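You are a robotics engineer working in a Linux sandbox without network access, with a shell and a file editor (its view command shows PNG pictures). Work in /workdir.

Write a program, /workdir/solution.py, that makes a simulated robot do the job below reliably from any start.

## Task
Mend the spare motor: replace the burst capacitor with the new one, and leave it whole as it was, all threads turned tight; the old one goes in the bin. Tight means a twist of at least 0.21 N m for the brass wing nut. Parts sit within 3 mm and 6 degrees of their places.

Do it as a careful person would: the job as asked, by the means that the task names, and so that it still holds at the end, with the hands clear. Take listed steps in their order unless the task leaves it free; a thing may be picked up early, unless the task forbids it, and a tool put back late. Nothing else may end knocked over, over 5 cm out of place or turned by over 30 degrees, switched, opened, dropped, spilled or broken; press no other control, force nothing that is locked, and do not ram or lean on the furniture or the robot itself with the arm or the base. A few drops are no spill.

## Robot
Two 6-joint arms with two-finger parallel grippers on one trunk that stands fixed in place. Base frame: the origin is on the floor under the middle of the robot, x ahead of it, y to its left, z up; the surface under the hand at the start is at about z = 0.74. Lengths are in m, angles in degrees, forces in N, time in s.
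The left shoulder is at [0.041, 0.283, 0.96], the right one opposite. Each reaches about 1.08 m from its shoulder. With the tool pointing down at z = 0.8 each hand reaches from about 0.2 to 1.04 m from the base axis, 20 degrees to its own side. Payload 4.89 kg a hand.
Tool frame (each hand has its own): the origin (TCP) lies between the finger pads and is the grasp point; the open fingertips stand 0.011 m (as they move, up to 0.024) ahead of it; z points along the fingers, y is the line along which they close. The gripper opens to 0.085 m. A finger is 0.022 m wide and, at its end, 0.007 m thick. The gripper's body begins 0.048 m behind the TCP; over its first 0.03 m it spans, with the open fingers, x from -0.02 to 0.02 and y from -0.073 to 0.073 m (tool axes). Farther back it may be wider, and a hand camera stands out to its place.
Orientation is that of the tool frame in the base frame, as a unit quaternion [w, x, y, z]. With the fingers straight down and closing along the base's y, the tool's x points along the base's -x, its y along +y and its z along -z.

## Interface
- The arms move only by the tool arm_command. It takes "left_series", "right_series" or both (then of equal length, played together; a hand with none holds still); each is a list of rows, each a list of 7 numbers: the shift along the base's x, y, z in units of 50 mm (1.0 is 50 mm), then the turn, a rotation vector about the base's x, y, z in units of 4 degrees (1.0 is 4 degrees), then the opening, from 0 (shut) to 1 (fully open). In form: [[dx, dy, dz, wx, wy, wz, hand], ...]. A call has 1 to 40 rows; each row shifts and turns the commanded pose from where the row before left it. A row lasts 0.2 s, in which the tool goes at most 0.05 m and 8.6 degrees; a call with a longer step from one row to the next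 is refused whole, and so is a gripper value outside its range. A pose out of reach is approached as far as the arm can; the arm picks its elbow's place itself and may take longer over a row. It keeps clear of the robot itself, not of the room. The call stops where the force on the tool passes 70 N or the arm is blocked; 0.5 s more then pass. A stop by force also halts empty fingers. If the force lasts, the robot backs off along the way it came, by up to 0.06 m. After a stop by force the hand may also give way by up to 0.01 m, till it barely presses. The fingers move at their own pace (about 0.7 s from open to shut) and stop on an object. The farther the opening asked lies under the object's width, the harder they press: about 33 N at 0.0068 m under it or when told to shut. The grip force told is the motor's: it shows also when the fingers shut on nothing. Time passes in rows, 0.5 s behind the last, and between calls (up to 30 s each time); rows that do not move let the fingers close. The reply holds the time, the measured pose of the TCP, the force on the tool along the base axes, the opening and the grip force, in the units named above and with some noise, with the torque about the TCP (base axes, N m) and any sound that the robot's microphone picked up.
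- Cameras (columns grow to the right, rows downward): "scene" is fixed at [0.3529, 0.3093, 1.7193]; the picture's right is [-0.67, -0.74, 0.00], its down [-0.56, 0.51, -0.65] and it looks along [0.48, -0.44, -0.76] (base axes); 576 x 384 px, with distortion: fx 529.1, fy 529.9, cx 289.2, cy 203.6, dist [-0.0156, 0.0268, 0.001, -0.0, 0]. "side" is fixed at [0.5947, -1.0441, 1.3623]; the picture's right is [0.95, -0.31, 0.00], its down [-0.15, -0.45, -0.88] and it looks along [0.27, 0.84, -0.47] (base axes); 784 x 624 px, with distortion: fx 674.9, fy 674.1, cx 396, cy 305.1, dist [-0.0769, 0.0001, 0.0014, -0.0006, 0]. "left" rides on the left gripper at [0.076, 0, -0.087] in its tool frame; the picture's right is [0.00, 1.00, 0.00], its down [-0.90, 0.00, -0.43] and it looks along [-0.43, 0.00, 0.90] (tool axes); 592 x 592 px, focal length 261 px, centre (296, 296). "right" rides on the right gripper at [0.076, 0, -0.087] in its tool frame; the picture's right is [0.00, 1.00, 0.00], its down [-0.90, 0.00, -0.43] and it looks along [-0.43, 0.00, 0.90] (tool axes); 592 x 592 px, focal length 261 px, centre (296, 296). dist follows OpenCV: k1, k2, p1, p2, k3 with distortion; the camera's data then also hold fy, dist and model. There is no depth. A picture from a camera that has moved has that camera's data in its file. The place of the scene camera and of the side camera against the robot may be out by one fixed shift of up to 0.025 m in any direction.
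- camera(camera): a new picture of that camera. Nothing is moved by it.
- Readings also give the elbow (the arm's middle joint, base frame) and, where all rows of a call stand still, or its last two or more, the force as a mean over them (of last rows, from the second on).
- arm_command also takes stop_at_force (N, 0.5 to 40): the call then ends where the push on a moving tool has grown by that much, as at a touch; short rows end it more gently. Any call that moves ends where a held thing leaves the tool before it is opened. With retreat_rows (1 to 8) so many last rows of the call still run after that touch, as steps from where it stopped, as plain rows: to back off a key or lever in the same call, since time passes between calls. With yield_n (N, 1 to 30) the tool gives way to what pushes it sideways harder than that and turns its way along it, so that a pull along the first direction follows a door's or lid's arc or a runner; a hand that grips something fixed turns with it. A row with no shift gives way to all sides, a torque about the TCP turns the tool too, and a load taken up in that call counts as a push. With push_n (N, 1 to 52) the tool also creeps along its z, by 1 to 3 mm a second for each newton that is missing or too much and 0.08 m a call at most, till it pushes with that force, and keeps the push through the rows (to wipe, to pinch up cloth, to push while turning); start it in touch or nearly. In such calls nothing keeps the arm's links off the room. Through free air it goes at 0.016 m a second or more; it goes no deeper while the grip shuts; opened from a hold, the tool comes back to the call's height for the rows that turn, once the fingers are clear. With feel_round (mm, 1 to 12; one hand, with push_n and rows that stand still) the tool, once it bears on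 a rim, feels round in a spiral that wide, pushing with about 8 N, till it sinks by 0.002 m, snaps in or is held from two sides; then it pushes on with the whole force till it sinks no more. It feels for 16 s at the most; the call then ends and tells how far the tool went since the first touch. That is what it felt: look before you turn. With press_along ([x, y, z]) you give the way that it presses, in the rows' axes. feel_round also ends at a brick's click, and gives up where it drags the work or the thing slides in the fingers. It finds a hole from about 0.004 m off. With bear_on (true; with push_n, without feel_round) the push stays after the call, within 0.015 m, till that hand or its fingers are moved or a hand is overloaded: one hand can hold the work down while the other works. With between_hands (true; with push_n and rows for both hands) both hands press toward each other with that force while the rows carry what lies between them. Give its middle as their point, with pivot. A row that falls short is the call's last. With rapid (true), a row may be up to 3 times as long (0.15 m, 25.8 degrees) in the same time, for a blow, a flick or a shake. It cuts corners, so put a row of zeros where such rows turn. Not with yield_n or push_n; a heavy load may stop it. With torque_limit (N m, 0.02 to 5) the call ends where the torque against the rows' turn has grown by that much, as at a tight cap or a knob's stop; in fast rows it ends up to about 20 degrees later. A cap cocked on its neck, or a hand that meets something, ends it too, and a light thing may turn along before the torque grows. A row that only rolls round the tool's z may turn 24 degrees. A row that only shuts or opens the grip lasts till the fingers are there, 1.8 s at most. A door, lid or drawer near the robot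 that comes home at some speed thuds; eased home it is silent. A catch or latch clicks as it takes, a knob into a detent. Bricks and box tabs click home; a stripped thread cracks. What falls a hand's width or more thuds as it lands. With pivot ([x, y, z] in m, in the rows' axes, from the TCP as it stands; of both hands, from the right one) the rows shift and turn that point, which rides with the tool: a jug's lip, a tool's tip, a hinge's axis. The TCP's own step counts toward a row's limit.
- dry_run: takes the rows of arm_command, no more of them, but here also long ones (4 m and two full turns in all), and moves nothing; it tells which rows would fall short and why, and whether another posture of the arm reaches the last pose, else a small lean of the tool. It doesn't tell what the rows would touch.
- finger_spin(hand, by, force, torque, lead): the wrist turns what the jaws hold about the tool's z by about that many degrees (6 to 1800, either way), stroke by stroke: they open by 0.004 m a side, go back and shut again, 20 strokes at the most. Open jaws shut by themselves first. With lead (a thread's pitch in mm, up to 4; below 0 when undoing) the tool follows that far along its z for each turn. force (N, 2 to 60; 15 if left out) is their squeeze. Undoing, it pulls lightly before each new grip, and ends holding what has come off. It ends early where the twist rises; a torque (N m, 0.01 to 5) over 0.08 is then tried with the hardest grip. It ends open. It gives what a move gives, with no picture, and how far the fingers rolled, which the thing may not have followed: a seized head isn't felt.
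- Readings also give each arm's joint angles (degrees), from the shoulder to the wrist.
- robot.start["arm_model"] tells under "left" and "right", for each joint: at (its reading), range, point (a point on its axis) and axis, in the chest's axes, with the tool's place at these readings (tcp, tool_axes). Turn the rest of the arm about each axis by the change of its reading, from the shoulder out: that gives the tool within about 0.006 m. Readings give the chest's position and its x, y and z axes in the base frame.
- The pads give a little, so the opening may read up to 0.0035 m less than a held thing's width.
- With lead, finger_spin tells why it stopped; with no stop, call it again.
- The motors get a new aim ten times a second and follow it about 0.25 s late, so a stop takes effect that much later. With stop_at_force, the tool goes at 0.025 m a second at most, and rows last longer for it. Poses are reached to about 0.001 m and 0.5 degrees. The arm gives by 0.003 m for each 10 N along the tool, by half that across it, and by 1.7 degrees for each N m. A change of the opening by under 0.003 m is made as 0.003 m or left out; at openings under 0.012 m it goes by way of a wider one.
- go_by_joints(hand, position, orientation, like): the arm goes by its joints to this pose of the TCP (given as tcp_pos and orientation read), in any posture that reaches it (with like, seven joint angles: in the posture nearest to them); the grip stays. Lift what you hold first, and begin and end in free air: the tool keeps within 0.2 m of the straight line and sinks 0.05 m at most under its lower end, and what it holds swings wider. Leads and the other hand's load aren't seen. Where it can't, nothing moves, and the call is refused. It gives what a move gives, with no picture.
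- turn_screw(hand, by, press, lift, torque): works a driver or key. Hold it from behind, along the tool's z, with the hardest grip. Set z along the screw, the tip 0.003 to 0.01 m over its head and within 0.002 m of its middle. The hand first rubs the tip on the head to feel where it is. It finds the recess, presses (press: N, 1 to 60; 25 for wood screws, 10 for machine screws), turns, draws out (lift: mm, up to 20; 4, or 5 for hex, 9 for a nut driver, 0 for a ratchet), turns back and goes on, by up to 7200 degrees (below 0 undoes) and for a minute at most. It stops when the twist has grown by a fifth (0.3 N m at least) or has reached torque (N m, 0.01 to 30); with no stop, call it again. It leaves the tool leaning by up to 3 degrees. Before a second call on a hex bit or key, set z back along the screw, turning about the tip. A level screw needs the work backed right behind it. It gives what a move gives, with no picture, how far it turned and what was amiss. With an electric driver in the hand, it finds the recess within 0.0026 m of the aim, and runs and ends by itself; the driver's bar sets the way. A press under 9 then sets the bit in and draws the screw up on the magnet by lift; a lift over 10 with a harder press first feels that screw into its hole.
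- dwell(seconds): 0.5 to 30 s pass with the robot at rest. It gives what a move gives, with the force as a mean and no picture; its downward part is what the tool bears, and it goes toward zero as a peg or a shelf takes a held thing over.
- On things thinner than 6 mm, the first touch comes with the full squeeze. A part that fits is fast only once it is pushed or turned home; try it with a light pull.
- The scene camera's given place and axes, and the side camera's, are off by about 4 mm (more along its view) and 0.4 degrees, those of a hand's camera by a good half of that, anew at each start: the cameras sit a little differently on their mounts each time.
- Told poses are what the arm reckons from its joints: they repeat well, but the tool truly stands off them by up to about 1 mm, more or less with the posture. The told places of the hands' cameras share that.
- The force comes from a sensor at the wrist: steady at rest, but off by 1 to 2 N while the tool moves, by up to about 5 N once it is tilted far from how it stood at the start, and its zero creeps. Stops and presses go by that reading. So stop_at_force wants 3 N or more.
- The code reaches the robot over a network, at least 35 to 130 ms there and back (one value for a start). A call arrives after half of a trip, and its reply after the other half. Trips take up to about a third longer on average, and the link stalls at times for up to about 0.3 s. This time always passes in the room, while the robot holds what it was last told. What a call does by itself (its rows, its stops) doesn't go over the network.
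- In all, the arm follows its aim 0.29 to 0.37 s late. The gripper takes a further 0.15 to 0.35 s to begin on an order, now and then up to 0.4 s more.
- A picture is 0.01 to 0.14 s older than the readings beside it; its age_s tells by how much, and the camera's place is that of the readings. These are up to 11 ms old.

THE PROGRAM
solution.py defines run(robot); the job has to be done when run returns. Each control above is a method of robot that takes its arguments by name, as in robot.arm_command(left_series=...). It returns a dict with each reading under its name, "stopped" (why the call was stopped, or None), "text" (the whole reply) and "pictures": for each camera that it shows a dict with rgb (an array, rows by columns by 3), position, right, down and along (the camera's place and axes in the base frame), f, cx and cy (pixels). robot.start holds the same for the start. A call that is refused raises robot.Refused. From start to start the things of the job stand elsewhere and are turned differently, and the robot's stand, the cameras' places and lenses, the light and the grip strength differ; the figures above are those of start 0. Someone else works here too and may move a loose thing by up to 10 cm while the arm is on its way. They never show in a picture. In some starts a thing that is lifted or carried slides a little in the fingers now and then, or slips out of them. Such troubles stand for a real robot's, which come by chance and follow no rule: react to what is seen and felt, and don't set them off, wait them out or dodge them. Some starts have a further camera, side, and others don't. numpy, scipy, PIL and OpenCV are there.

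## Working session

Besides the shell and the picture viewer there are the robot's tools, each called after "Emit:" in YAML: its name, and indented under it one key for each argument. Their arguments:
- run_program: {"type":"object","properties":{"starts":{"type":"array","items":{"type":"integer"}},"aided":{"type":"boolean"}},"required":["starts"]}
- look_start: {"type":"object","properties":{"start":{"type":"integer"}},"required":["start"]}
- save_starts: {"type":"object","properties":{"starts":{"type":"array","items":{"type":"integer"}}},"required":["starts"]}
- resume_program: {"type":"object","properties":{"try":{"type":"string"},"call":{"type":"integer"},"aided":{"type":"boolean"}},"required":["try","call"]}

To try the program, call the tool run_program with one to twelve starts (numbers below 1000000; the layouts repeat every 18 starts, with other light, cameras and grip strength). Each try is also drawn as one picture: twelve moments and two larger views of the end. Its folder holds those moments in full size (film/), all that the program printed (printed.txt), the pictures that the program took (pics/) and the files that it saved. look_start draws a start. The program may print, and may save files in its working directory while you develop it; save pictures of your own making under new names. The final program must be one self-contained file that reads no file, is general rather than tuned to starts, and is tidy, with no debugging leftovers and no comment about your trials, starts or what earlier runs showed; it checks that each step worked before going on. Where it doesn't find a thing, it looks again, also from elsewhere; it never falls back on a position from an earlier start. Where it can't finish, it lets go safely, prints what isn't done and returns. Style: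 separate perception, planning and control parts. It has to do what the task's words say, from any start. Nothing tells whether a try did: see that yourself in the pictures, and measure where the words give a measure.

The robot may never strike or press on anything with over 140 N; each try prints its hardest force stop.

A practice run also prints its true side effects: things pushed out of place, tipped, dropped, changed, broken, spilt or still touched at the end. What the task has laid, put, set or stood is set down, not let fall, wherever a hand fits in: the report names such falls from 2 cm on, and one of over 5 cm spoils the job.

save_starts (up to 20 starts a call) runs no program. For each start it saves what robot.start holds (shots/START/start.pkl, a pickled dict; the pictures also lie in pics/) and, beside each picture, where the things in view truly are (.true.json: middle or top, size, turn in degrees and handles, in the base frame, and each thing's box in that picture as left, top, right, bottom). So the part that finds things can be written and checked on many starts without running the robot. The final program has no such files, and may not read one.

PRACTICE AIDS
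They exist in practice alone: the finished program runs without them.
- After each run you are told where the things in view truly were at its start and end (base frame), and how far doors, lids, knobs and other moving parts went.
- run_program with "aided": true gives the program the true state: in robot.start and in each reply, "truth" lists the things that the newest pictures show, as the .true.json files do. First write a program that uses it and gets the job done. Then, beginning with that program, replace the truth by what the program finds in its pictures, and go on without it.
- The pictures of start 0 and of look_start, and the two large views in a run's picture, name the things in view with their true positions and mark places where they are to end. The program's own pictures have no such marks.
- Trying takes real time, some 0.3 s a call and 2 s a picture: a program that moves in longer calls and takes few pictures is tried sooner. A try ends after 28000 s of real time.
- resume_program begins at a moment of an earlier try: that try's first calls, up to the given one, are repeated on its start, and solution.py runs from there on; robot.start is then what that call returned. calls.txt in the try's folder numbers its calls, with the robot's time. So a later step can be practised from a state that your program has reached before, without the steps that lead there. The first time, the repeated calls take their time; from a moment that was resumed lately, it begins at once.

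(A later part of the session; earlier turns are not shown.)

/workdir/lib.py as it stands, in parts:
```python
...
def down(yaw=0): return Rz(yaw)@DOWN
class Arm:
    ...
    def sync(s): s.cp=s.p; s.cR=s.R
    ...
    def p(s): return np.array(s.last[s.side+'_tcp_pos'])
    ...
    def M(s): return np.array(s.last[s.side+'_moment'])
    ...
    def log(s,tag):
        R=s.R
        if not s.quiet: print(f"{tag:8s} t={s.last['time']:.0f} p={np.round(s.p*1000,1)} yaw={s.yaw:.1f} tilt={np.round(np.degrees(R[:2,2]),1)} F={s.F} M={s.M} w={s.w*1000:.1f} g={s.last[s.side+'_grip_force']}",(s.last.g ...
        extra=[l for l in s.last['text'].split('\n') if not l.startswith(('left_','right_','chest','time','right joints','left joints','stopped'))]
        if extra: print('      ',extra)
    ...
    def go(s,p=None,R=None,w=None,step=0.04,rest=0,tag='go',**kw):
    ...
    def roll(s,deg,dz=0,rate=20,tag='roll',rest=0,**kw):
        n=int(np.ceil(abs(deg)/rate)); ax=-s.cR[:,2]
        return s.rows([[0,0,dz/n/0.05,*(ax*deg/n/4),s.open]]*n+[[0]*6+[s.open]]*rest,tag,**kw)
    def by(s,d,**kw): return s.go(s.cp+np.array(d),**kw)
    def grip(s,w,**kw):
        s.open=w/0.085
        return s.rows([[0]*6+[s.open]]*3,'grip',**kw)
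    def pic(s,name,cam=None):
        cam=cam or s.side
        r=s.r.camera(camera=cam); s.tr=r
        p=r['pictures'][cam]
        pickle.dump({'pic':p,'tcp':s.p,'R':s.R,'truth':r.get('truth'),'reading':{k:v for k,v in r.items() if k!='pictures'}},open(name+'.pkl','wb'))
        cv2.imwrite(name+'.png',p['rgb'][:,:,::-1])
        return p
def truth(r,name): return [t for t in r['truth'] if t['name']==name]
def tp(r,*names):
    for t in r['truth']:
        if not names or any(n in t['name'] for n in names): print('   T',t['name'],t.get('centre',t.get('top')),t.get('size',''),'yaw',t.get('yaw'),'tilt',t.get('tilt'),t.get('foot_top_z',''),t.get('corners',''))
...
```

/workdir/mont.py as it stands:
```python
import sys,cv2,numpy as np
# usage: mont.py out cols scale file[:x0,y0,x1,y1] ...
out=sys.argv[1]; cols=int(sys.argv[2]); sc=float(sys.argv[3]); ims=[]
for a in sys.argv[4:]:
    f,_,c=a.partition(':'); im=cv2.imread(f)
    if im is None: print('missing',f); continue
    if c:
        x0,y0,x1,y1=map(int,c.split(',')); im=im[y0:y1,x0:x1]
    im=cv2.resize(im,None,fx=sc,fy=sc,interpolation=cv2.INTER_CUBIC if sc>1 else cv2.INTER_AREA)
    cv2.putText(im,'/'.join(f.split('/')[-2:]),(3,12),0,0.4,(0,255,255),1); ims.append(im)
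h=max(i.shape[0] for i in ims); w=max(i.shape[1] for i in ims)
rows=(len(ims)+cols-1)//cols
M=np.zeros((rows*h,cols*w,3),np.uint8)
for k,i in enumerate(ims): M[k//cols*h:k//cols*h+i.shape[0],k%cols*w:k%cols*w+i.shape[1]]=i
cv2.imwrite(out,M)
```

View /workdir/v/a.png

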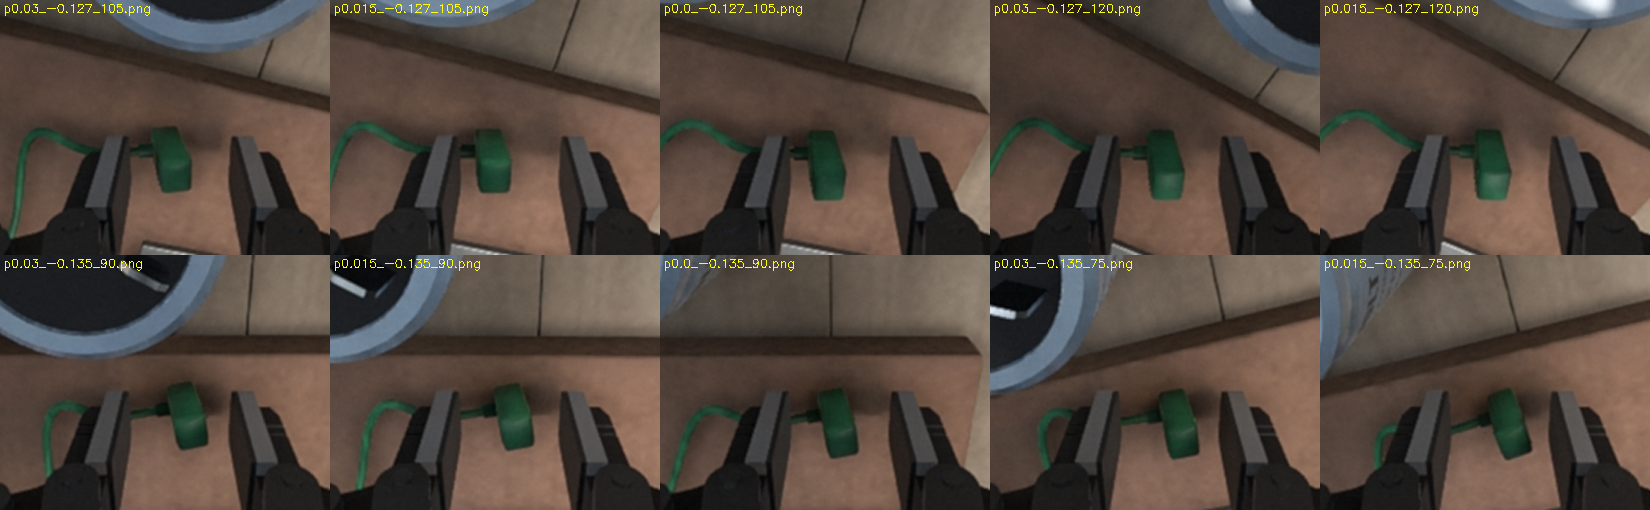

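```bash
cd /workdir; tail -2 runs/010*/calls.txt; cat > e10.py <<'E'
def run(robot):
    a=Arm(robot,'right'); a.quiet=True
    H=np.array([0.7548,-0.0504])
    a.by([0,0,0.06]); a.go([0.6493,-0.3805,0.99],down(0),w=0.05); a.go([0.6493,-0.3805,0.86]); a.pic('h0'); a.go([0.6493,-0.3805,0.812],step=0.01); a.grip(0)
    a.by([0,0,0.17]); a.go([H[0],H[1],0.98]); a.pic('h1')
    a.quiet=False
    for off in [(0.002,0),(0,0.003),(0,0)]:
        a.go([H[0]+off[0],H[1]+off[1],0.945]); a.by([0,0,-0.03],stop_at_force=5,step=0.003)
        if off[0] or off[1]: a.go([a.cp[0],a.cp[1],0.945])
    a.quiet=True
    a.grip(0.05); a.by([0,0,0.05]); tp(a.last,'hood')
    a.go([0.6195,-0.2005,0.96],down(-21),w=0.04); a.go([0.6195,-0.2005,0.80]); a.pic('n0'); a.go([0.6195,-0.2005,0.7665],step=0.01); a.grip(0); a.pic('n1')
    a.by([0,0,0.19]); S=np.array([0.7554,-0.107]); a.go([*S,0.95],down(90)); a.pic('n2')
    def st(): return [ (t['centre'],t['yaw'],t['tilt']) for t in truth(a.last,'brass wing nut') if t['centre'][2]>0.8]
    for off in [(0.003,0),(0.002,0),(0,0.002),(0,0.001),(0,0)]:
        a.go([*(S+off),0.935]); a.by([0,0,-0.015],stop_at_force=4,step=0.002); print(off,a.p,a.F,st())
        if off[0] or off[1]: a.go([a.cp[0],a.cp[1],0.935])
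    a.by([0,0,-0.0015],rest=2); a.log('press')
    z0=a.p[2]
    for k in range(16):
        a.roll(-180,dz=-0.0005,rest=2,torque_limit=0.12,rate=12)
        print(k,np.round(a.p*1000,1),round(a.yaw),a.F,a.M[2],st(),a.last['stopped'])
        if a.last['stopped']: break
        if k<2:
            a.by([0,0,0.003],rest=2); a.log('pull'); a.by([0,0,-0.003])
        z=a.p[2]
        a.grip(0.04); a.roll(180); a.sync(); a.go([*S,z],down(90)); a.grip(0)
    for k in range(30):
        a.roll(-2,rest=2); print(round(a.yaw,1),a.M[2],a.w,st())
        if abs(a.M[2])>0.6: break
E
cat lib.py e10.py > solution.py
```

```text
290 473.2 s arm_command
291 473.3 s camera
```

Emit:
resume_program:
  try: "010_start4"
  call: 290
  aided: true

```text
start 4: the program ran to its end; ended at 699 s after 128 calls; force stops 0; side effects: start nut is still touched; picture: runs/012_start4/film.png
truly, at the start (base frame, m): new capacitor middle [0.8, -0.256, 0.789], turned -29.0 degrees; green terminal hood middle [0.755, -0.05, 0.881], turned -90.0 degrees; brass wing nut middle [0.755, 0.006, 0.9], turned -90.0 degrees; brass wing nut middle [0.755, -0.106, 0.9], turned -90.0 degrees; burst capacitor middle [0.753, -0.05, 0.813], turned -90.0 degrees; scrap tray top [0.838, 0.278, 0.744], turned -89.0 degrees; green motor lead middle [0.81, -0.105, 0.829]; black motor lead middle [0.81, 0.004, 0.829]
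truly, at the end (base frame, m): new capacitor middle [0.753, -0.051, 0.813], turned -90.0 degrees; green terminal hood middle [0.754, -0.05, 0.881], turned -90.0 degrees; black push-on terminal middle [0.764, 0.06, 0.772], turned -91.0 degrees; green push-on terminal middle [0.765, -0.159, 0.772], turned -89.0 degrees; brass wing nut middle [0.619, -0.129, 0.749], turned -179.0 degrees; brass wing nut middle [0.755, -0.106, 0.9], turned 57.0 degrees; burst capacitor middle [0.677, 0.12, 0.789], turned -89.0 degrees; scrap tray top [0.838, 0.278, 0.744], turned -89.0 degrees; green motor lead middle [0.83, -0.132, 0.796]; black motor lead middle [0.829, 0.034, 0.795]; capacitor leaflet middle [0.988, -0.436, 0.873], turned -88.0 degrees; bin middle [0.838, 0.278, 0.765], turned -89.0 degrees
 0.911], 90.0, 1)]
(0, 0.001) [ 0.7553 -0.1062  0.9282] [ 0.5 -0.3  0.9] [([0.755, -0.105, 0.91], 90.0, 1)]
(0, 0) [ 0.7554 -0.1069  0.9241] [-0.2 -0.9  1.3] [([0.755, -0.106, 0.906], 90.0, 0)]
0 [ 755.4 -107.   923.6] -90 [ 0.2 -0.4  3.4] 0.03 [([0.755, -0.106, 0.905], -90.0, 0)] None
1 [ 755.5 -106.7  923.2] -90 [-1.1  0.   0.8] -0.01 [([0.755, -0.106, 0.905], 91.0, 0)] None
2 [ 755.4 -106.4  922.3] -90 [1.5 2.2 0.3] 0.0 [([0.755, -0.106, 0.904], -89.0, 0)] None
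3 [ 755.5 -106.9  921.6] -90 [ 2.9  2.  -0.1] 0.03 [([0.755, -0.106, 0.904], 91.0, 0)] None
4 [ 755.3 -107.3  920.7] -90 [ 0.6 -0.2 -1.6] -0.02 [([0.755, -0.106, 0.903], -89.0, 0)] None
5 [ 755.2 -107.4  920.7] -90 [ 0.  -0.6  0.1] 0.0 [([0.755, -0.106, 0.903], 92.0, 0)] None
6 [ 755.2 -107.   919.6] -90 [ 0.3 -0.5 -2.2] 0.02 [([0.755, -0.106, 0.902], -88.0, 0)] None
7 [ 755.6 -106.3  918.9] -90 [2.7 2.2 0.4] 0.02 [([0.755, -0.106, 0.902], 92.0, 0)] None
8 [ 755.7 -106.8  918.3] -90 [2.1 2.2 0.2] 0.02 [([0.755, -0.106, 0.901], -88.0, 0)] None
9 [ 755.5 -107.6  917.7] -90 [-2.1 -2.6  0. ] 0.04 [([0.755, -0.106, 0.901], 92.0, 0)] None
10 [ 755.4 -106.8  917.6] -91 [2.6 1.7 0.5] 0.01 [([0.755, -0.106, 0.9], -88.0, 0)] None
11 [ 755.4 -107.   917.3] -90 [ 0.7 -0.5  0.2] -0.04 [([0.755, -0.106, 0.9], 98.0, 0)] None
12 [ 755.5 -106.8  917.6] 71 [ 0.5 -0.1  0. ] -0.18 [([0.755, -0.106, 0.9], 90.0, 0)] stopped in row 4 (right hand): the torque grew by the amount asked; the commanded pose is now the measured one
69.9 0.04 0.012 [([0.755, -0.106, 0.9], 90.0, 0)]
68.0 0.14 0.012 [([0.755, -0.106, 0.9], 89.0, 0)]
66.0 0.17 0.012 [([0.755, -0.106, 0.9], 88.0, 0)]
64.0 0.11 0.012 [([0.755, -0.106, 0.9], 86.0, 0)]
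62.1 0.13 0.012 [([0.755, -0.106, 0.9], 84.0, 0)]
60.0 0.14 0.0124 [([0.755, -0.106, 0.9], 82.0, 0)]
58.0 0.24 0.0124 [([0.755, -0.106, 0.9], 81.0, 0)]
56.2 0.24 0.0124 [([0.755, -0.106, 0.9], 79.0, 0)]
54.0 0.3 0.0124 [([0.755, -0.106, 0.9], 77.0, 0)]
52.2 0.32 0.0124 [([0.755, -0.106, 0.9], 75.0, 0)]
50.1 0.37 0.0124 [([0.755, -0.106, 0.9], 73.0, 0)]
48.5 0.41 0.0128 [([0.755, -0.106, 0.9], 72.0, 0)]
46.4 0.42 0.0128 [([0.755, -0.106, 0.9], 70.0, 0)]
44.6 0.37 0.0128 [([0.755, -0.106, 0.9], 68.0, 0)]
42.6 0.4 0.0128 [([0.755, -0.106, 0.9], 66.0, 0)]
40.4 0.4 0.0128 [([0.755, -0.106, 0.9], 64.0, 0)]
38.5 0.49 0.0128 [([0.755, -0.106, 0.9], 62.0, 0)]
36.4 0.54 0.0128 [([0.755, -0.106, 0.9], 60.0, 0)]
34.7 0.53 0.0128 [([0.755, -0.106, 0.9], 59.0, 0)]
32.6 0.63 0.0128 [([0.755, -0.106, 0.9], 57.0, 0)]
```

```bash
cd /workdir; cut -c1-170 runs/012*/printed.txt | head -36; cd runs/012*;  python3 ../../mont.py ../../v/a.png 5 1.2 {h0,h1,n0,n1,n2}.png:150,180,440,480
```

```text
go       t=487 p=[756.6 -49.7 946.5] yaw=0.3 tilt=[0.2 0.3] F=[ 0.  -0.2 -0.8] M=[0.04 0.01 0.  ] w=24.0 g=32.7 
go       t=489 p=[757.3 -49.3 934.9] yaw=0.3 tilt=[0.2 0.2] F=[ 0.4 -0.2  0.1] M=[ 0.   -0.01  0.03] w=24.0 g=33.0 stopped in row 7 (right hand): the force on the tool ch
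go       t=490 p=[757.4 -49.2 944.5] yaw=0.3 tilt=[0.1 0.2] F=[ 0.6 -0.1 -1.4] M=[ 0.02  0.08 -0.01] w=24.0 g=32.8 
go       t=491 p=[754.7 -47.3 945.1] yaw=0.3 tilt=[0.2 0.2] F=[ 0.3 -0.3 -1.3] M=[ 0.06  0.02 -0.01] w=24.0 g=33.1 
go       t=493 p=[754.8 -47.6 934.9] yaw=0.3 tilt=[0.2 0.2] F=[ 0.1 -0.9 -0.2] M=[0.2  0.03 0.02] w=24.0 g=32.5 stopped in row 6 (right hand): the force on the tool chang
go       t=493 p=[754.6 -47.7 944.4] yaw=0.3 tilt=[0.1 0.2] F=[ 0.1 -0.5 -1.6] M=[ 0.08  0.01 -0.01] w=24.0 g=32.7 
go       t=494 p=[754.4 -50.  945.1] yaw=0.3 tilt=[0.2 0.2] F=[ 0.1 -1.1 -1.6] M=[0.18 0.02 0.01] w=24.0 g=33.0 
go       t=497 p=[754.4 -50.3 920.5] yaw=0.3 tilt=[0.2 0.2] F=[ 0.  -1.2  0.9] M=[0.22 0.06 0.03] w=24.0 g=32.8 stopped in row 11 (right hand): the force on the tool chan
   T green terminal hood [0.754, -0.05, 0.881] [0.148, 0.064, 0.066] yaw -90.0 tilt 0 [0.848, 0.914] 
(0.003, 0) [ 0.7581 -0.1066  0.9289] [-0.2 -0.2  1.1] [([0.758, -0.106, 0.911], 90.0, 0)]
(0.002, 0) [ 0.7574 -0.107   0.9291] [-0.2 -0.3  1.2] [([0.757, -0.106, 0.911], 90.0, 1)]
(0, 0.002) [ 0.7561 -0.105   0.9288] [ 0.  -0.1  1.3] [([0.756, -0.104, 0.911], 90.0, 1)]
(0, 0.001) [ 0.7553 -0.1062  0.9282] [ 0.5 -0.3  0.9] [([0.755, -0.105, 0.91], 90.0, 1)]
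(0, 0) [ 0.7554 -0.1069  0.9241] [-0.2 -0.9  1.3] [([0.755, -0.106, 0.906], 90.0, 0)]
0 [ 755.4 -107.   923.6] -90 [ 0.2 -0.4  3.4] 0.03 [([0.755, -0.106, 0.905], -90.0, 0)] None
1 [ 755.5 -106.7  923.2] -90 [-1.1  0.   0.8] -0.01 [([0.755, -0.106, 0.905], 91.0, 0)] None
2 [ 755.4 -106.4  922.3] -90 [1.5 2.2 0.3] 0.0 [([0.755, -0.106, 0.904], -89.0, 0)] None
3 [ 755.5 -106.9  921.6] -90 [ 2.9  2.  -0.1] 0.03 [([0.755, -0.106, 0.904], 91.0, 0)] None
4 [ 755.3 -107.3  920.7] -90 [ 0.6 -0.2 -1.6] -0.02 [([0.755, -0.106, 0.903], -89.0, 0)] None
5 [ 755.2 -107.4  920.7] -90 [ 0.  -0.6  0.1] 0.0 [([0.755, -0.106, 0.903], 92.0, 0)] None
6 [ 755.2 -107.   919.6] -90 [ 0.3 -0.5 -2.2] 0.02 [([0.755, -0.106, 0.902], -88.0, 0)] None
7 [ 755.6 -106.3  918.9] -90 [2.7 2.2 0.4] 0.02 [([0.755, -0.106, 0.902], 92.0, 0)] None
8 [ 755.7 -106.8  918.3] -90 [2.1 2.2 0.2] 0.02 [([0.755, -0.106, 0.901], -88.0, 0)] None
9 [ 755.5 -107.6  917.7] -90 [-2.1 -2.6  0. ] 0.04 [([0.755, -0.106, 0.901], 92.0, 0)] None
10 [ 755.4 -106.8  917.6] -91 [2.6 1.7 0.5] 0.01 [([0.755, -0.106, 0.9], -88.0, 0)] None
11 [ 755.4 -107.   917.3] -90 [ 0.7 -0.5  0.2] -0.04 [([0.755, -0.106, 0.9], 98.0, 0)] None
12 [ 755.5 -106.8  917.6] 71 [ 0.5 -0.1  0. ] -0.18 [([0.755, -0.106, 0.9], 90.0, 0)] stopped in row 4 (right hand): the torque grew by the amount asked; the commanded po
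69.9 0.04 0.012 [([0.755, -0.106, 0.9], 90.0, 0)]
68.0 0.14 0.012 [([0.755, -0.106, 0.9], 89.0, 0)]
66.0 0.17 0.012 [([0.755, -0.106, 0.9], 88.0, 0)]
64.0 0.11 0.012 [([0.755, -0.106, 0.9], 86.0, 0)]
62.1 0.13 0.012 [([0.755, -0.106, 0.9], 84.0, 0)]
60.0 0.14 0.0124 [([0.755, -0.106, 0.9], 82.0, 0)]
58.0 0.24 0.0124 [([0.755, -0.106, 0.9], 81.0, 0)]
56.2 0.24 0.0124 [([0.755, -0.106, 0.9], 79.0, 0)]
54.0 0.3 0.0124 [([0.755, -0.106, 0.9], 77.0, 0)]
```

```bash
cd /workdir; ls; cat lib.py; cat geo.py; cat mont.py; cat show.py; ls runs; ls runs/012_start4
```

```text
e1.py
e10.py
e2.py
e3.py
e4.py
e5.py
e6.py
e7.py
e8.py
e9.py
geo.py
lib.py
mont.py
pics
runs
shots
show.py
solution.py
start0
v
import numpy as np, cv2, pickle
from scipy.spatial.transform import Rotation as Rot
np.set_printoptions(suppress=True,linewidth=200)
DOWN=np.array([[-1.,0,0],[0,1,0],[0,0,-1]])
def quat2R(q): return Rot.from_quat([q[1],q[2],q[3],q[0]]).as_matrix()
def Rz(d): return Rot.from_euler('z',d,degrees=True).as_matrix()
def Ry(d): return Rot.from_euler('y',d,degrees=True).as_matrix()
def Rx(d): return Rot.from_euler('x',d,degrees=True).as_matrix()
def down(yaw=0): return Rz(yaw)@DOWN
class Arm:
    def __init__(s,robot,side):
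        s.r=robot; s.side=side; s.last=robot.start; s.open=min(1,robot.start[side+'_width']/0.085)
        if robot.start[side+'_grip_force']>5: s.open=0
        s.sync(); s.quiet=False
    def sync(s): s.cp=s.p; s.cR=s.R
    @property
    def p(s): return np.array(s.last[s.side+'_tcp_pos'])
    @property
    def R(s): return quat2R(s.last[s.side+'_orientation'])
    @property
    def F(s): return np.array(s.last[s.side+'_wrist_force'])
    @property
    def M(s): return np.array(s.last[s.side+'_moment'])
    @property
    def w(s): return s.last[s.side+'_width']
    @property
    def yaw(s): return np.degrees(np.arctan2(-s.R[1,0],-s.R[0,0]))
    def log(s,tag):
        R=s.R
        if not s.quiet: print(f"{tag:8s} t={s.last['time']:.0f} p={np.round(s.p*1000,1)} yaw={s.yaw:.1f} tilt={np.round(np.degrees(R[:2,2]),1)} F={s.F} M={s.M} w={s.w*1000:.1f} g={s.last[s.side+'_grip_force']}",(s.last.get('stopped') or '')[:70])
        extra=[l for l in s.last['text'].split('\n') if not l.startswith(('left_','right_','chest','time','right joints','left joints','stopped'))]
        if extra: print('      ',extra)
    def rows(s,rows,tag='rows',**kw):
        s.last=s.r.arm_command(**{s.side+'_series':[list(map(float,r)) for r in rows]},**kw); s.log(tag)
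        for r in rows:
            s.cp=s.cp+np.array(r[:3])*0.05; s.cR=Rot.from_rotvec(np.array(r[3:6])*4,degrees=True).as_matrix()@s.cR
        if s.last['stopped'] or 'push_n' in kw or 'yield_n' in kw: s.sync()
        return s.last
    def go(s,p=None,R=None,w=None,step=0.04,rest=0,tag='go',**kw):
        if w is not None: s.open=w/0.085
        d=np.zeros(3) if p is None else np.array(p)-s.cp
        rv=np.zeros(3) if R is None else Rot.from_matrix(R@s.cR.T).as_rotvec(degrees=True)
        n=int(max(1,np.ceil(np.linalg.norm(d)/step),np.ceil(np.linalg.norm(rv)/8)))
        rows=[[*(d/n/0.05),*(rv/n/4),s.open]]*n+[[0]*6+[s.open]]*rest
        while rows:
            s.rows(rows[:40],tag,**kw); rows=rows[40:]
            if s.last['stopped']: break
        return s.last
    def roll(s,deg,dz=0,rate=20,tag='roll',rest=0,**kw):
        n=int(np.ceil(abs(deg)/rate)); ax=-s.cR[:,2]
        return s.rows([[0,0,dz/n/0.05,*(ax*deg/n/4),s.open]]*n+[[0]*6+[s.open]]*rest,tag,**kw)
    def by(s,d,**kw): return s.go(s.cp+np.array(d),**kw)
    def grip(s,w,**kw):
        s.open=w/0.085
        return s.rows([[0]*6+[s.open]]*3,'grip',**kw)
    def pic(s,name,cam=None):
        cam=cam or s.side
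        r=s.r.camera(camera=cam); s.tr=r
        p=r['pictures'][cam]
        pickle.dump({'pic':p,'tcp':s.p,'R':s.R,'truth':r.get('truth'),'reading':{k:v for k,v in r.items() if k!='pictures'}},open(name+'.pkl','wb'))
        cv2.imwrite(name+'.png',p['rgb'][:,:,::-1])
        return p
def truth(r,name): return [t for t in r['truth'] if t['name']==name]
def tp(r,*names):
    for t in r['truth']:
        if not names or any(n in t['name'] for n in names): print('   T',t['name'],t.get('centre',t.get('top')),t.get('size',''),'yaw',t.get('yaw'),'tilt',t.get('tilt'),t.get('foot_top_z',''),t.get('corners',''))
CAMP=np.array([0.076,0,-0.087]); CAMA=np.array([-0.43,0,0.903])
def view(target,dist,R):
    return np.array(target)-R@(CAMA*dist)-R@CAMP
import numpy as np, cv2, pickle
np.set_printoptions(suppress=True,precision=4,linewidth=200)
def load(f): return pickle.load(open(f,'rb'))
def axes(p): return np.array([p['right'],p['down'],p['along']])
def proj(p,X):
    X=np.atleast_2d(X); c=(X-p['position'])@axes(p).T
    x=c[:,:2]/c[:,2:]
    if 'dist' in p:
        k1,k2,p1,p2,k3=p['dist']; r2=(x**2).sum(1)[:,None]; a,b=x[:,:1],x[:,1:]
        x=x*(1+k1*r2+k2*r2**2+k3*r2**3)+np.hstack([2*p1*a*b+p2*(r2+2*a*a),p1*(r2+2*b*b)+2*p2*a*b])
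    return x*[p['f'],p.get('fy',p['f'])]+[p['cx'],p['cy']]
def ray(p,uv):
    uv=np.atleast_2d(np.array(uv,float)); x=(uv-[p['cx'],p['cy']])/[p['f'],p.get('fy',p['f'])]
    return np.c_[x,np.ones(len(x))]@axes(p)
def onz(p,uv,z):
    d=ray(p,uv); return p['position']+d*((z-p['position'][2])/d[:,2:])
def tri(*obs):
    A=np.zeros((3,3));b=np.zeros(3)
    for p,uv in obs:
        d=ray(p,uv)[0];d/=np.linalg.norm(d);M=np.eye(3)-np.outer(d,d);A+=M;b+=M@p['position']
    return np.linalg.solve(A,b)
def ortho(p,o,ex,ey,w,h,res):
    u,v=np.meshgrid((np.arange(w)-w/2+.5)*res,(np.arange(h)-h/2+.5)*res)
    X=np.array(o)+u.reshape(-1,1)*np.array(ex)+v.reshape(-1,1)*np.array(ey)
    m=proj(p,X).astype(np.float32).reshape(h,w,2)
    return cv2.remap(p['rgb'],m[...,0],m[...,1],cv2.INTER_CUBIC)[:,:,::-1].copy()
def grid(im,res,step=0.02):
    h,w=im.shape[:2]; o=im.copy()
    for k in range(-30,31):
        x=int(w/2+k*step/res); y=int(h/2+k*step/res)
        cv2.line(o,(x,0),(x,h),(0,255,255),1); cv2.line(o,(0,y),(w,y),(0,255,255),1)
        cv2.putText(im,str(int(round(k*step*1000))),(x+1,10),0,0.35,(0,255,255)); cv2.putText(im,str(int(round(k*step*1000))),(1,y-1),0,0.35,(0,255,255))
    return cv2.addWeighted(im,0.8,o,0.2,0)
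import sys,cv2,numpy as np
# usage: mont.py out cols scale file[:x0,y0,x1,y1] ...
out=sys.argv[1]; cols=int(sys.argv[2]); sc=float(sys.argv[3]); ims=[]
for a in sys.argv[4:]:
    f,_,c=a.partition(':'); im=cv2.imread(f)
    if im is None: print('missing',f); continue
    if c:
        x0,y0,x1,y1=map(int,c.split(',')); im=im[y0:y1,x0:x1]
    im=cv2.resize(im,None,fx=sc,fy=sc,interpolation=cv2.INTER_CUBIC if sc>1 else cv2.INTER_AREA)
    cv2.putText(im,'/'.join(f.split('/')[-2:]),(3,12),0,0.4,(0,255,255),1); ims.append(im)
h=max(i.shape[0] for i in ims); w=max(i.shape[1] for i in ims)
rows=(len(ims)+cols-1)//cols
M=np.zeros((rows*h,cols*w,3),np.uint8)
for k,i in enumerate(ims): M[k//cols*h:k//cols*h+i.shape[0],k%cols*w:k%cols*w+i.shape[1]]=i
cv2.imwrite(out,M)
import json,glob,pickle
for i in range(18):
    d={}
    s=pickle.load(open(f'shots/{i}/start.pkl','rb'))
    for f in sorted(glob.glob(f'shots/{i}/pics/*.true.json')):
        for t in json.load(open(f))['things']:
            d[(t['name'],tuple(t.get('centre',t.get('top'))))]=t
    print('---',i,list(s['pictures']),s['left_tcp_pos'],s['right_tcp_pos'],s['chest position'])
    for k,t in sorted(d.items()):
        print('   ',k,t.get('size'),t.get('yaw'),t.get('foot_top_z'),t.get('corners',''))
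002_start4
003_start4
004_start4
005_start4
006_start4
007_start4
008_start4
009_start4
010_start4
011_start4
012_start4
calls.txt
film
film.png
h0.pkl
h0.png
h1.pkl
h1.png
n0.pkl
n0.png
n1.pkl
n1.png
n2.pkl
n2.png
pics
printed.txt
solution.py
```

View /workdir/v/a.png

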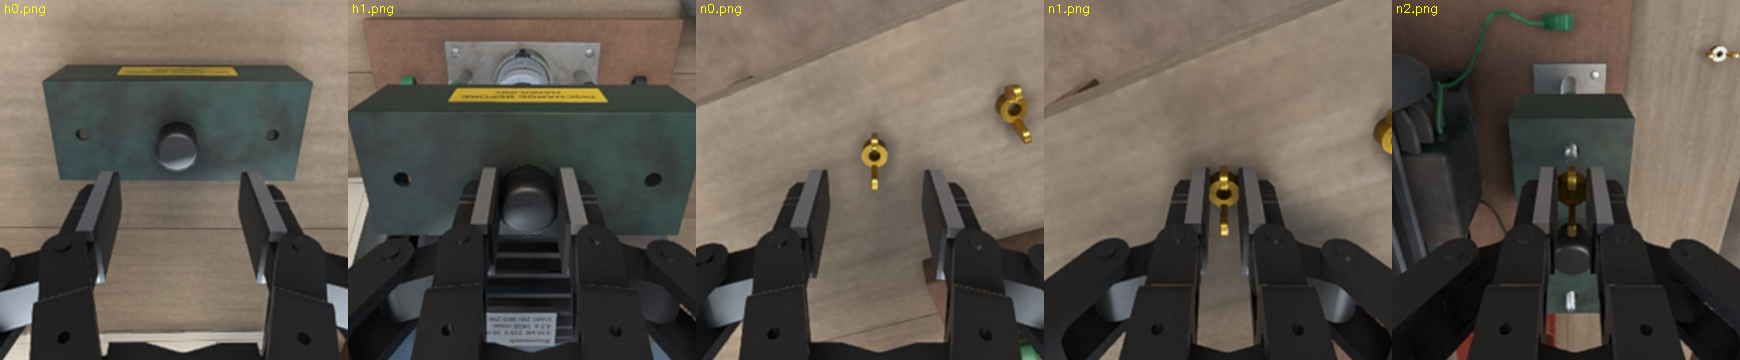

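```bash
cd /workdir; ls runs/002_start4; python mont.py v/a.png 2 1 start0/pics/000_scene.png start0/pics/000_side.png start0/pics/000_right.png start0/pics/000_left.png; python mont.py v/b.png 3 1 runs/002_start4/card*.png; python show.py | head -24; cat shots/0/pics/000_side.true.json | head -60
```

```text
calls.txt
card0.pkl
card0.png
card1.pkl
card1.png
card2.pkl
card2.png
film
film.png
hood0.pkl
hood0.png
hood1.pkl
hood1.png
hood2.pkl
hood2.png
hood3.pkl
hood3.png
new0.pkl
new0.png
new1.pkl
new1.png
pics
printed.txt
solution.py
--- 0 ['scene', 'right', 'left', 'side'] [0.5959, 0.2082, 1.1217] [0.6572, -0.3527, 1.085] [0.0001, 0.0002, 0.96]
    ('brass wing nut', (0.855, -0.156, 0.9)) [0.03, 0.013, 0.018] -90.0 [0.891, 0.909] 
    ('brass wing nut', (0.855, -0.044, 0.9)) [0.03, 0.013, 0.018] -90.0 [0.891, 0.909] 
    ('burst capacitor', (0.853, -0.1, 0.813)) [0.045, 0.049, 0.098] -90.0 [0.764, 0.862] 
    ('green motor lead', (0.91, -0.155, 0.829)) None None None [[0.929, -0.187, 0.808], [0.945, -0.14, 0.84], [0.864, -0.112, 0.86], [0.864, -0.112, 0.86]]
    ('green terminal hood', (0.855, -0.1, 0.881)) [0.148, 0.064, 0.066] -90.0 [0.848, 0.914] 
    ('new capacitor', (0.775, -0.314, 0.789)) [0.045, 0.049, 0.098] -133.0 [0.74, 0.838] 
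    ('scrap tray', (0.88, 0.193, 0.744)) [0.144, 0.124] -54.0 None 
--- 1 ['scene', 'right', 'left', 'side'] [0.4544, 0.1351, 1.1922] [0.5736, -0.2678, 1.1396] [-0.0001, 0.0001, 0.9599]
    ('brass wing nut', (0.855, -0.156, 0.9)) [0.03, 0.013, 0.018] -90.0 [0.891, 0.909] 
    ('brass wing nut', (0.855, -0.044, 0.9)) [0.03, 0.013, 0.018] -90.0 [0.891, 0.909] 
    ('burst capacitor', (0.853, -0.1, 0.813)) [0.045, 0.049, 0.098] -90.0 [0.764, 0.862] 
    ('green terminal hood', (0.855, -0.1, 0.881)) [0.148, 0.064, 0.066] -90.0 [0.848, 0.914] 
    ('new capacitor', (0.736, -0.424, 0.789)) [0.045, 0.049, 0.098] 159.0 [0.74, 0.838] 
    ('scrap tray', (0.835, 0.188, 0.744)) [0.144, 0.124] -117.0 None 
--- 2 ['scene', 'right', 'left', 'side'] [0.5558, 0.2613, 1.1777] [0.5149, -0.2216, 1.1257] [-0.0002, 0.0, 0.9599]
    ('brass wing nut', (0.755, -0.056, 0.9)) [0.03, 0.013, 0.018] -90.0 [0.891, 0.909] 
    ('brass wing nut', (0.755, 0.056, 0.9)) [0.03, 0.013, 0.018] -90.0 [0.891, 0.909] 
    ('burst capacitor', (0.753, 0.0, 0.813)) [0.045, 0.049, 0.098] -90.0 [0.764, 0.862] 
    ('green motor lead', (0.81, -0.055, 0.829)) None None None [[0.829, -0.087, 0.808], [0.845, -0.04, 0.84], [0.764, -0.012, 0.86], [0.764, -0.012, 0.86]]
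    ('green terminal hood', (0.755, 0.0, 0.881)) [0.148, 0.064, 0.066] -90.0 [0.848, 0.914] 
    ('new capacitor', (0.748, -0.175, 0.789)) [0.045, 0.049, 0.098] -61.0 [0.74, 0.838] 
    ('scrap tray', (0.809, 0.324, 0.744)) [0.144, 0.124] -87.0 None 
--- 3 ['scene', 'right', 'left', 'side'] [0.5518, 0.0964, 1.1193] [0.637, -0.4215, 1.1364] [-0.0001, 0.0, 0.96]
{"time_s": 0.0, "things": [{"name": "new capacitor", "centre": [0.775, -0.314, 0.789], "size": [0.045, 0.049, 0.098], "yaw": -133.0, "tilt": 0, "foot_top_z": [0.74, 0.838], "box": [329, 383, 363, 455]}, {"name": "green terminal hood", "centre": [0.855, -0.1, 0.881], "size": [0.148, 0.064, 0.066], "yaw": -90.0, "tilt": 0, "foot_top_z": [0.848, 0.914], "box": [329, 259, 391, 327]}, {"name": "brass wing nut", "centre": [0.855, -0.044, 0.9], "size": [0.03, 0.013, 0.018], "yaw": -90.0, "tilt": 0, "foot_top_z": [0.891, 0.909], "box": [345, 253, 353, 267]}, {"name": "brass wing nut", "centre": [0.855, -0.156, 0.9], "size": [0.03, 0.013, 0.018], "yaw": -90.0, "tilt": 0, "foot_top_z": [0.891, 0.909], "box": [363, 280, 372, 296]}, {"name": "burst capacitor", "centre": [0.853, -0.1, 0.813], "size": [0.045, 0.049, 0.098], "yaw": -90.0, "tilt": 0, "foot_top_z": [0.764, 0.862], "box": [344, 316, 364, 348]}, {"name": "scrap tray", "top": [0.88, 0.193, 0.744], "size": [0.144, 0.124], "yaw": -54.0}, {"name": "green motor lead", "centre": [0.91, -0.155, 0.829], "corners": [[0.929, -0.187, 0.808], [0.945, -0.14, 0.84], [0.864, -0.112, 0.86], [0.864, -0.112, 0.86]], "top_z": 0.86, "box": [391, 310, 423, 350]}]}
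```

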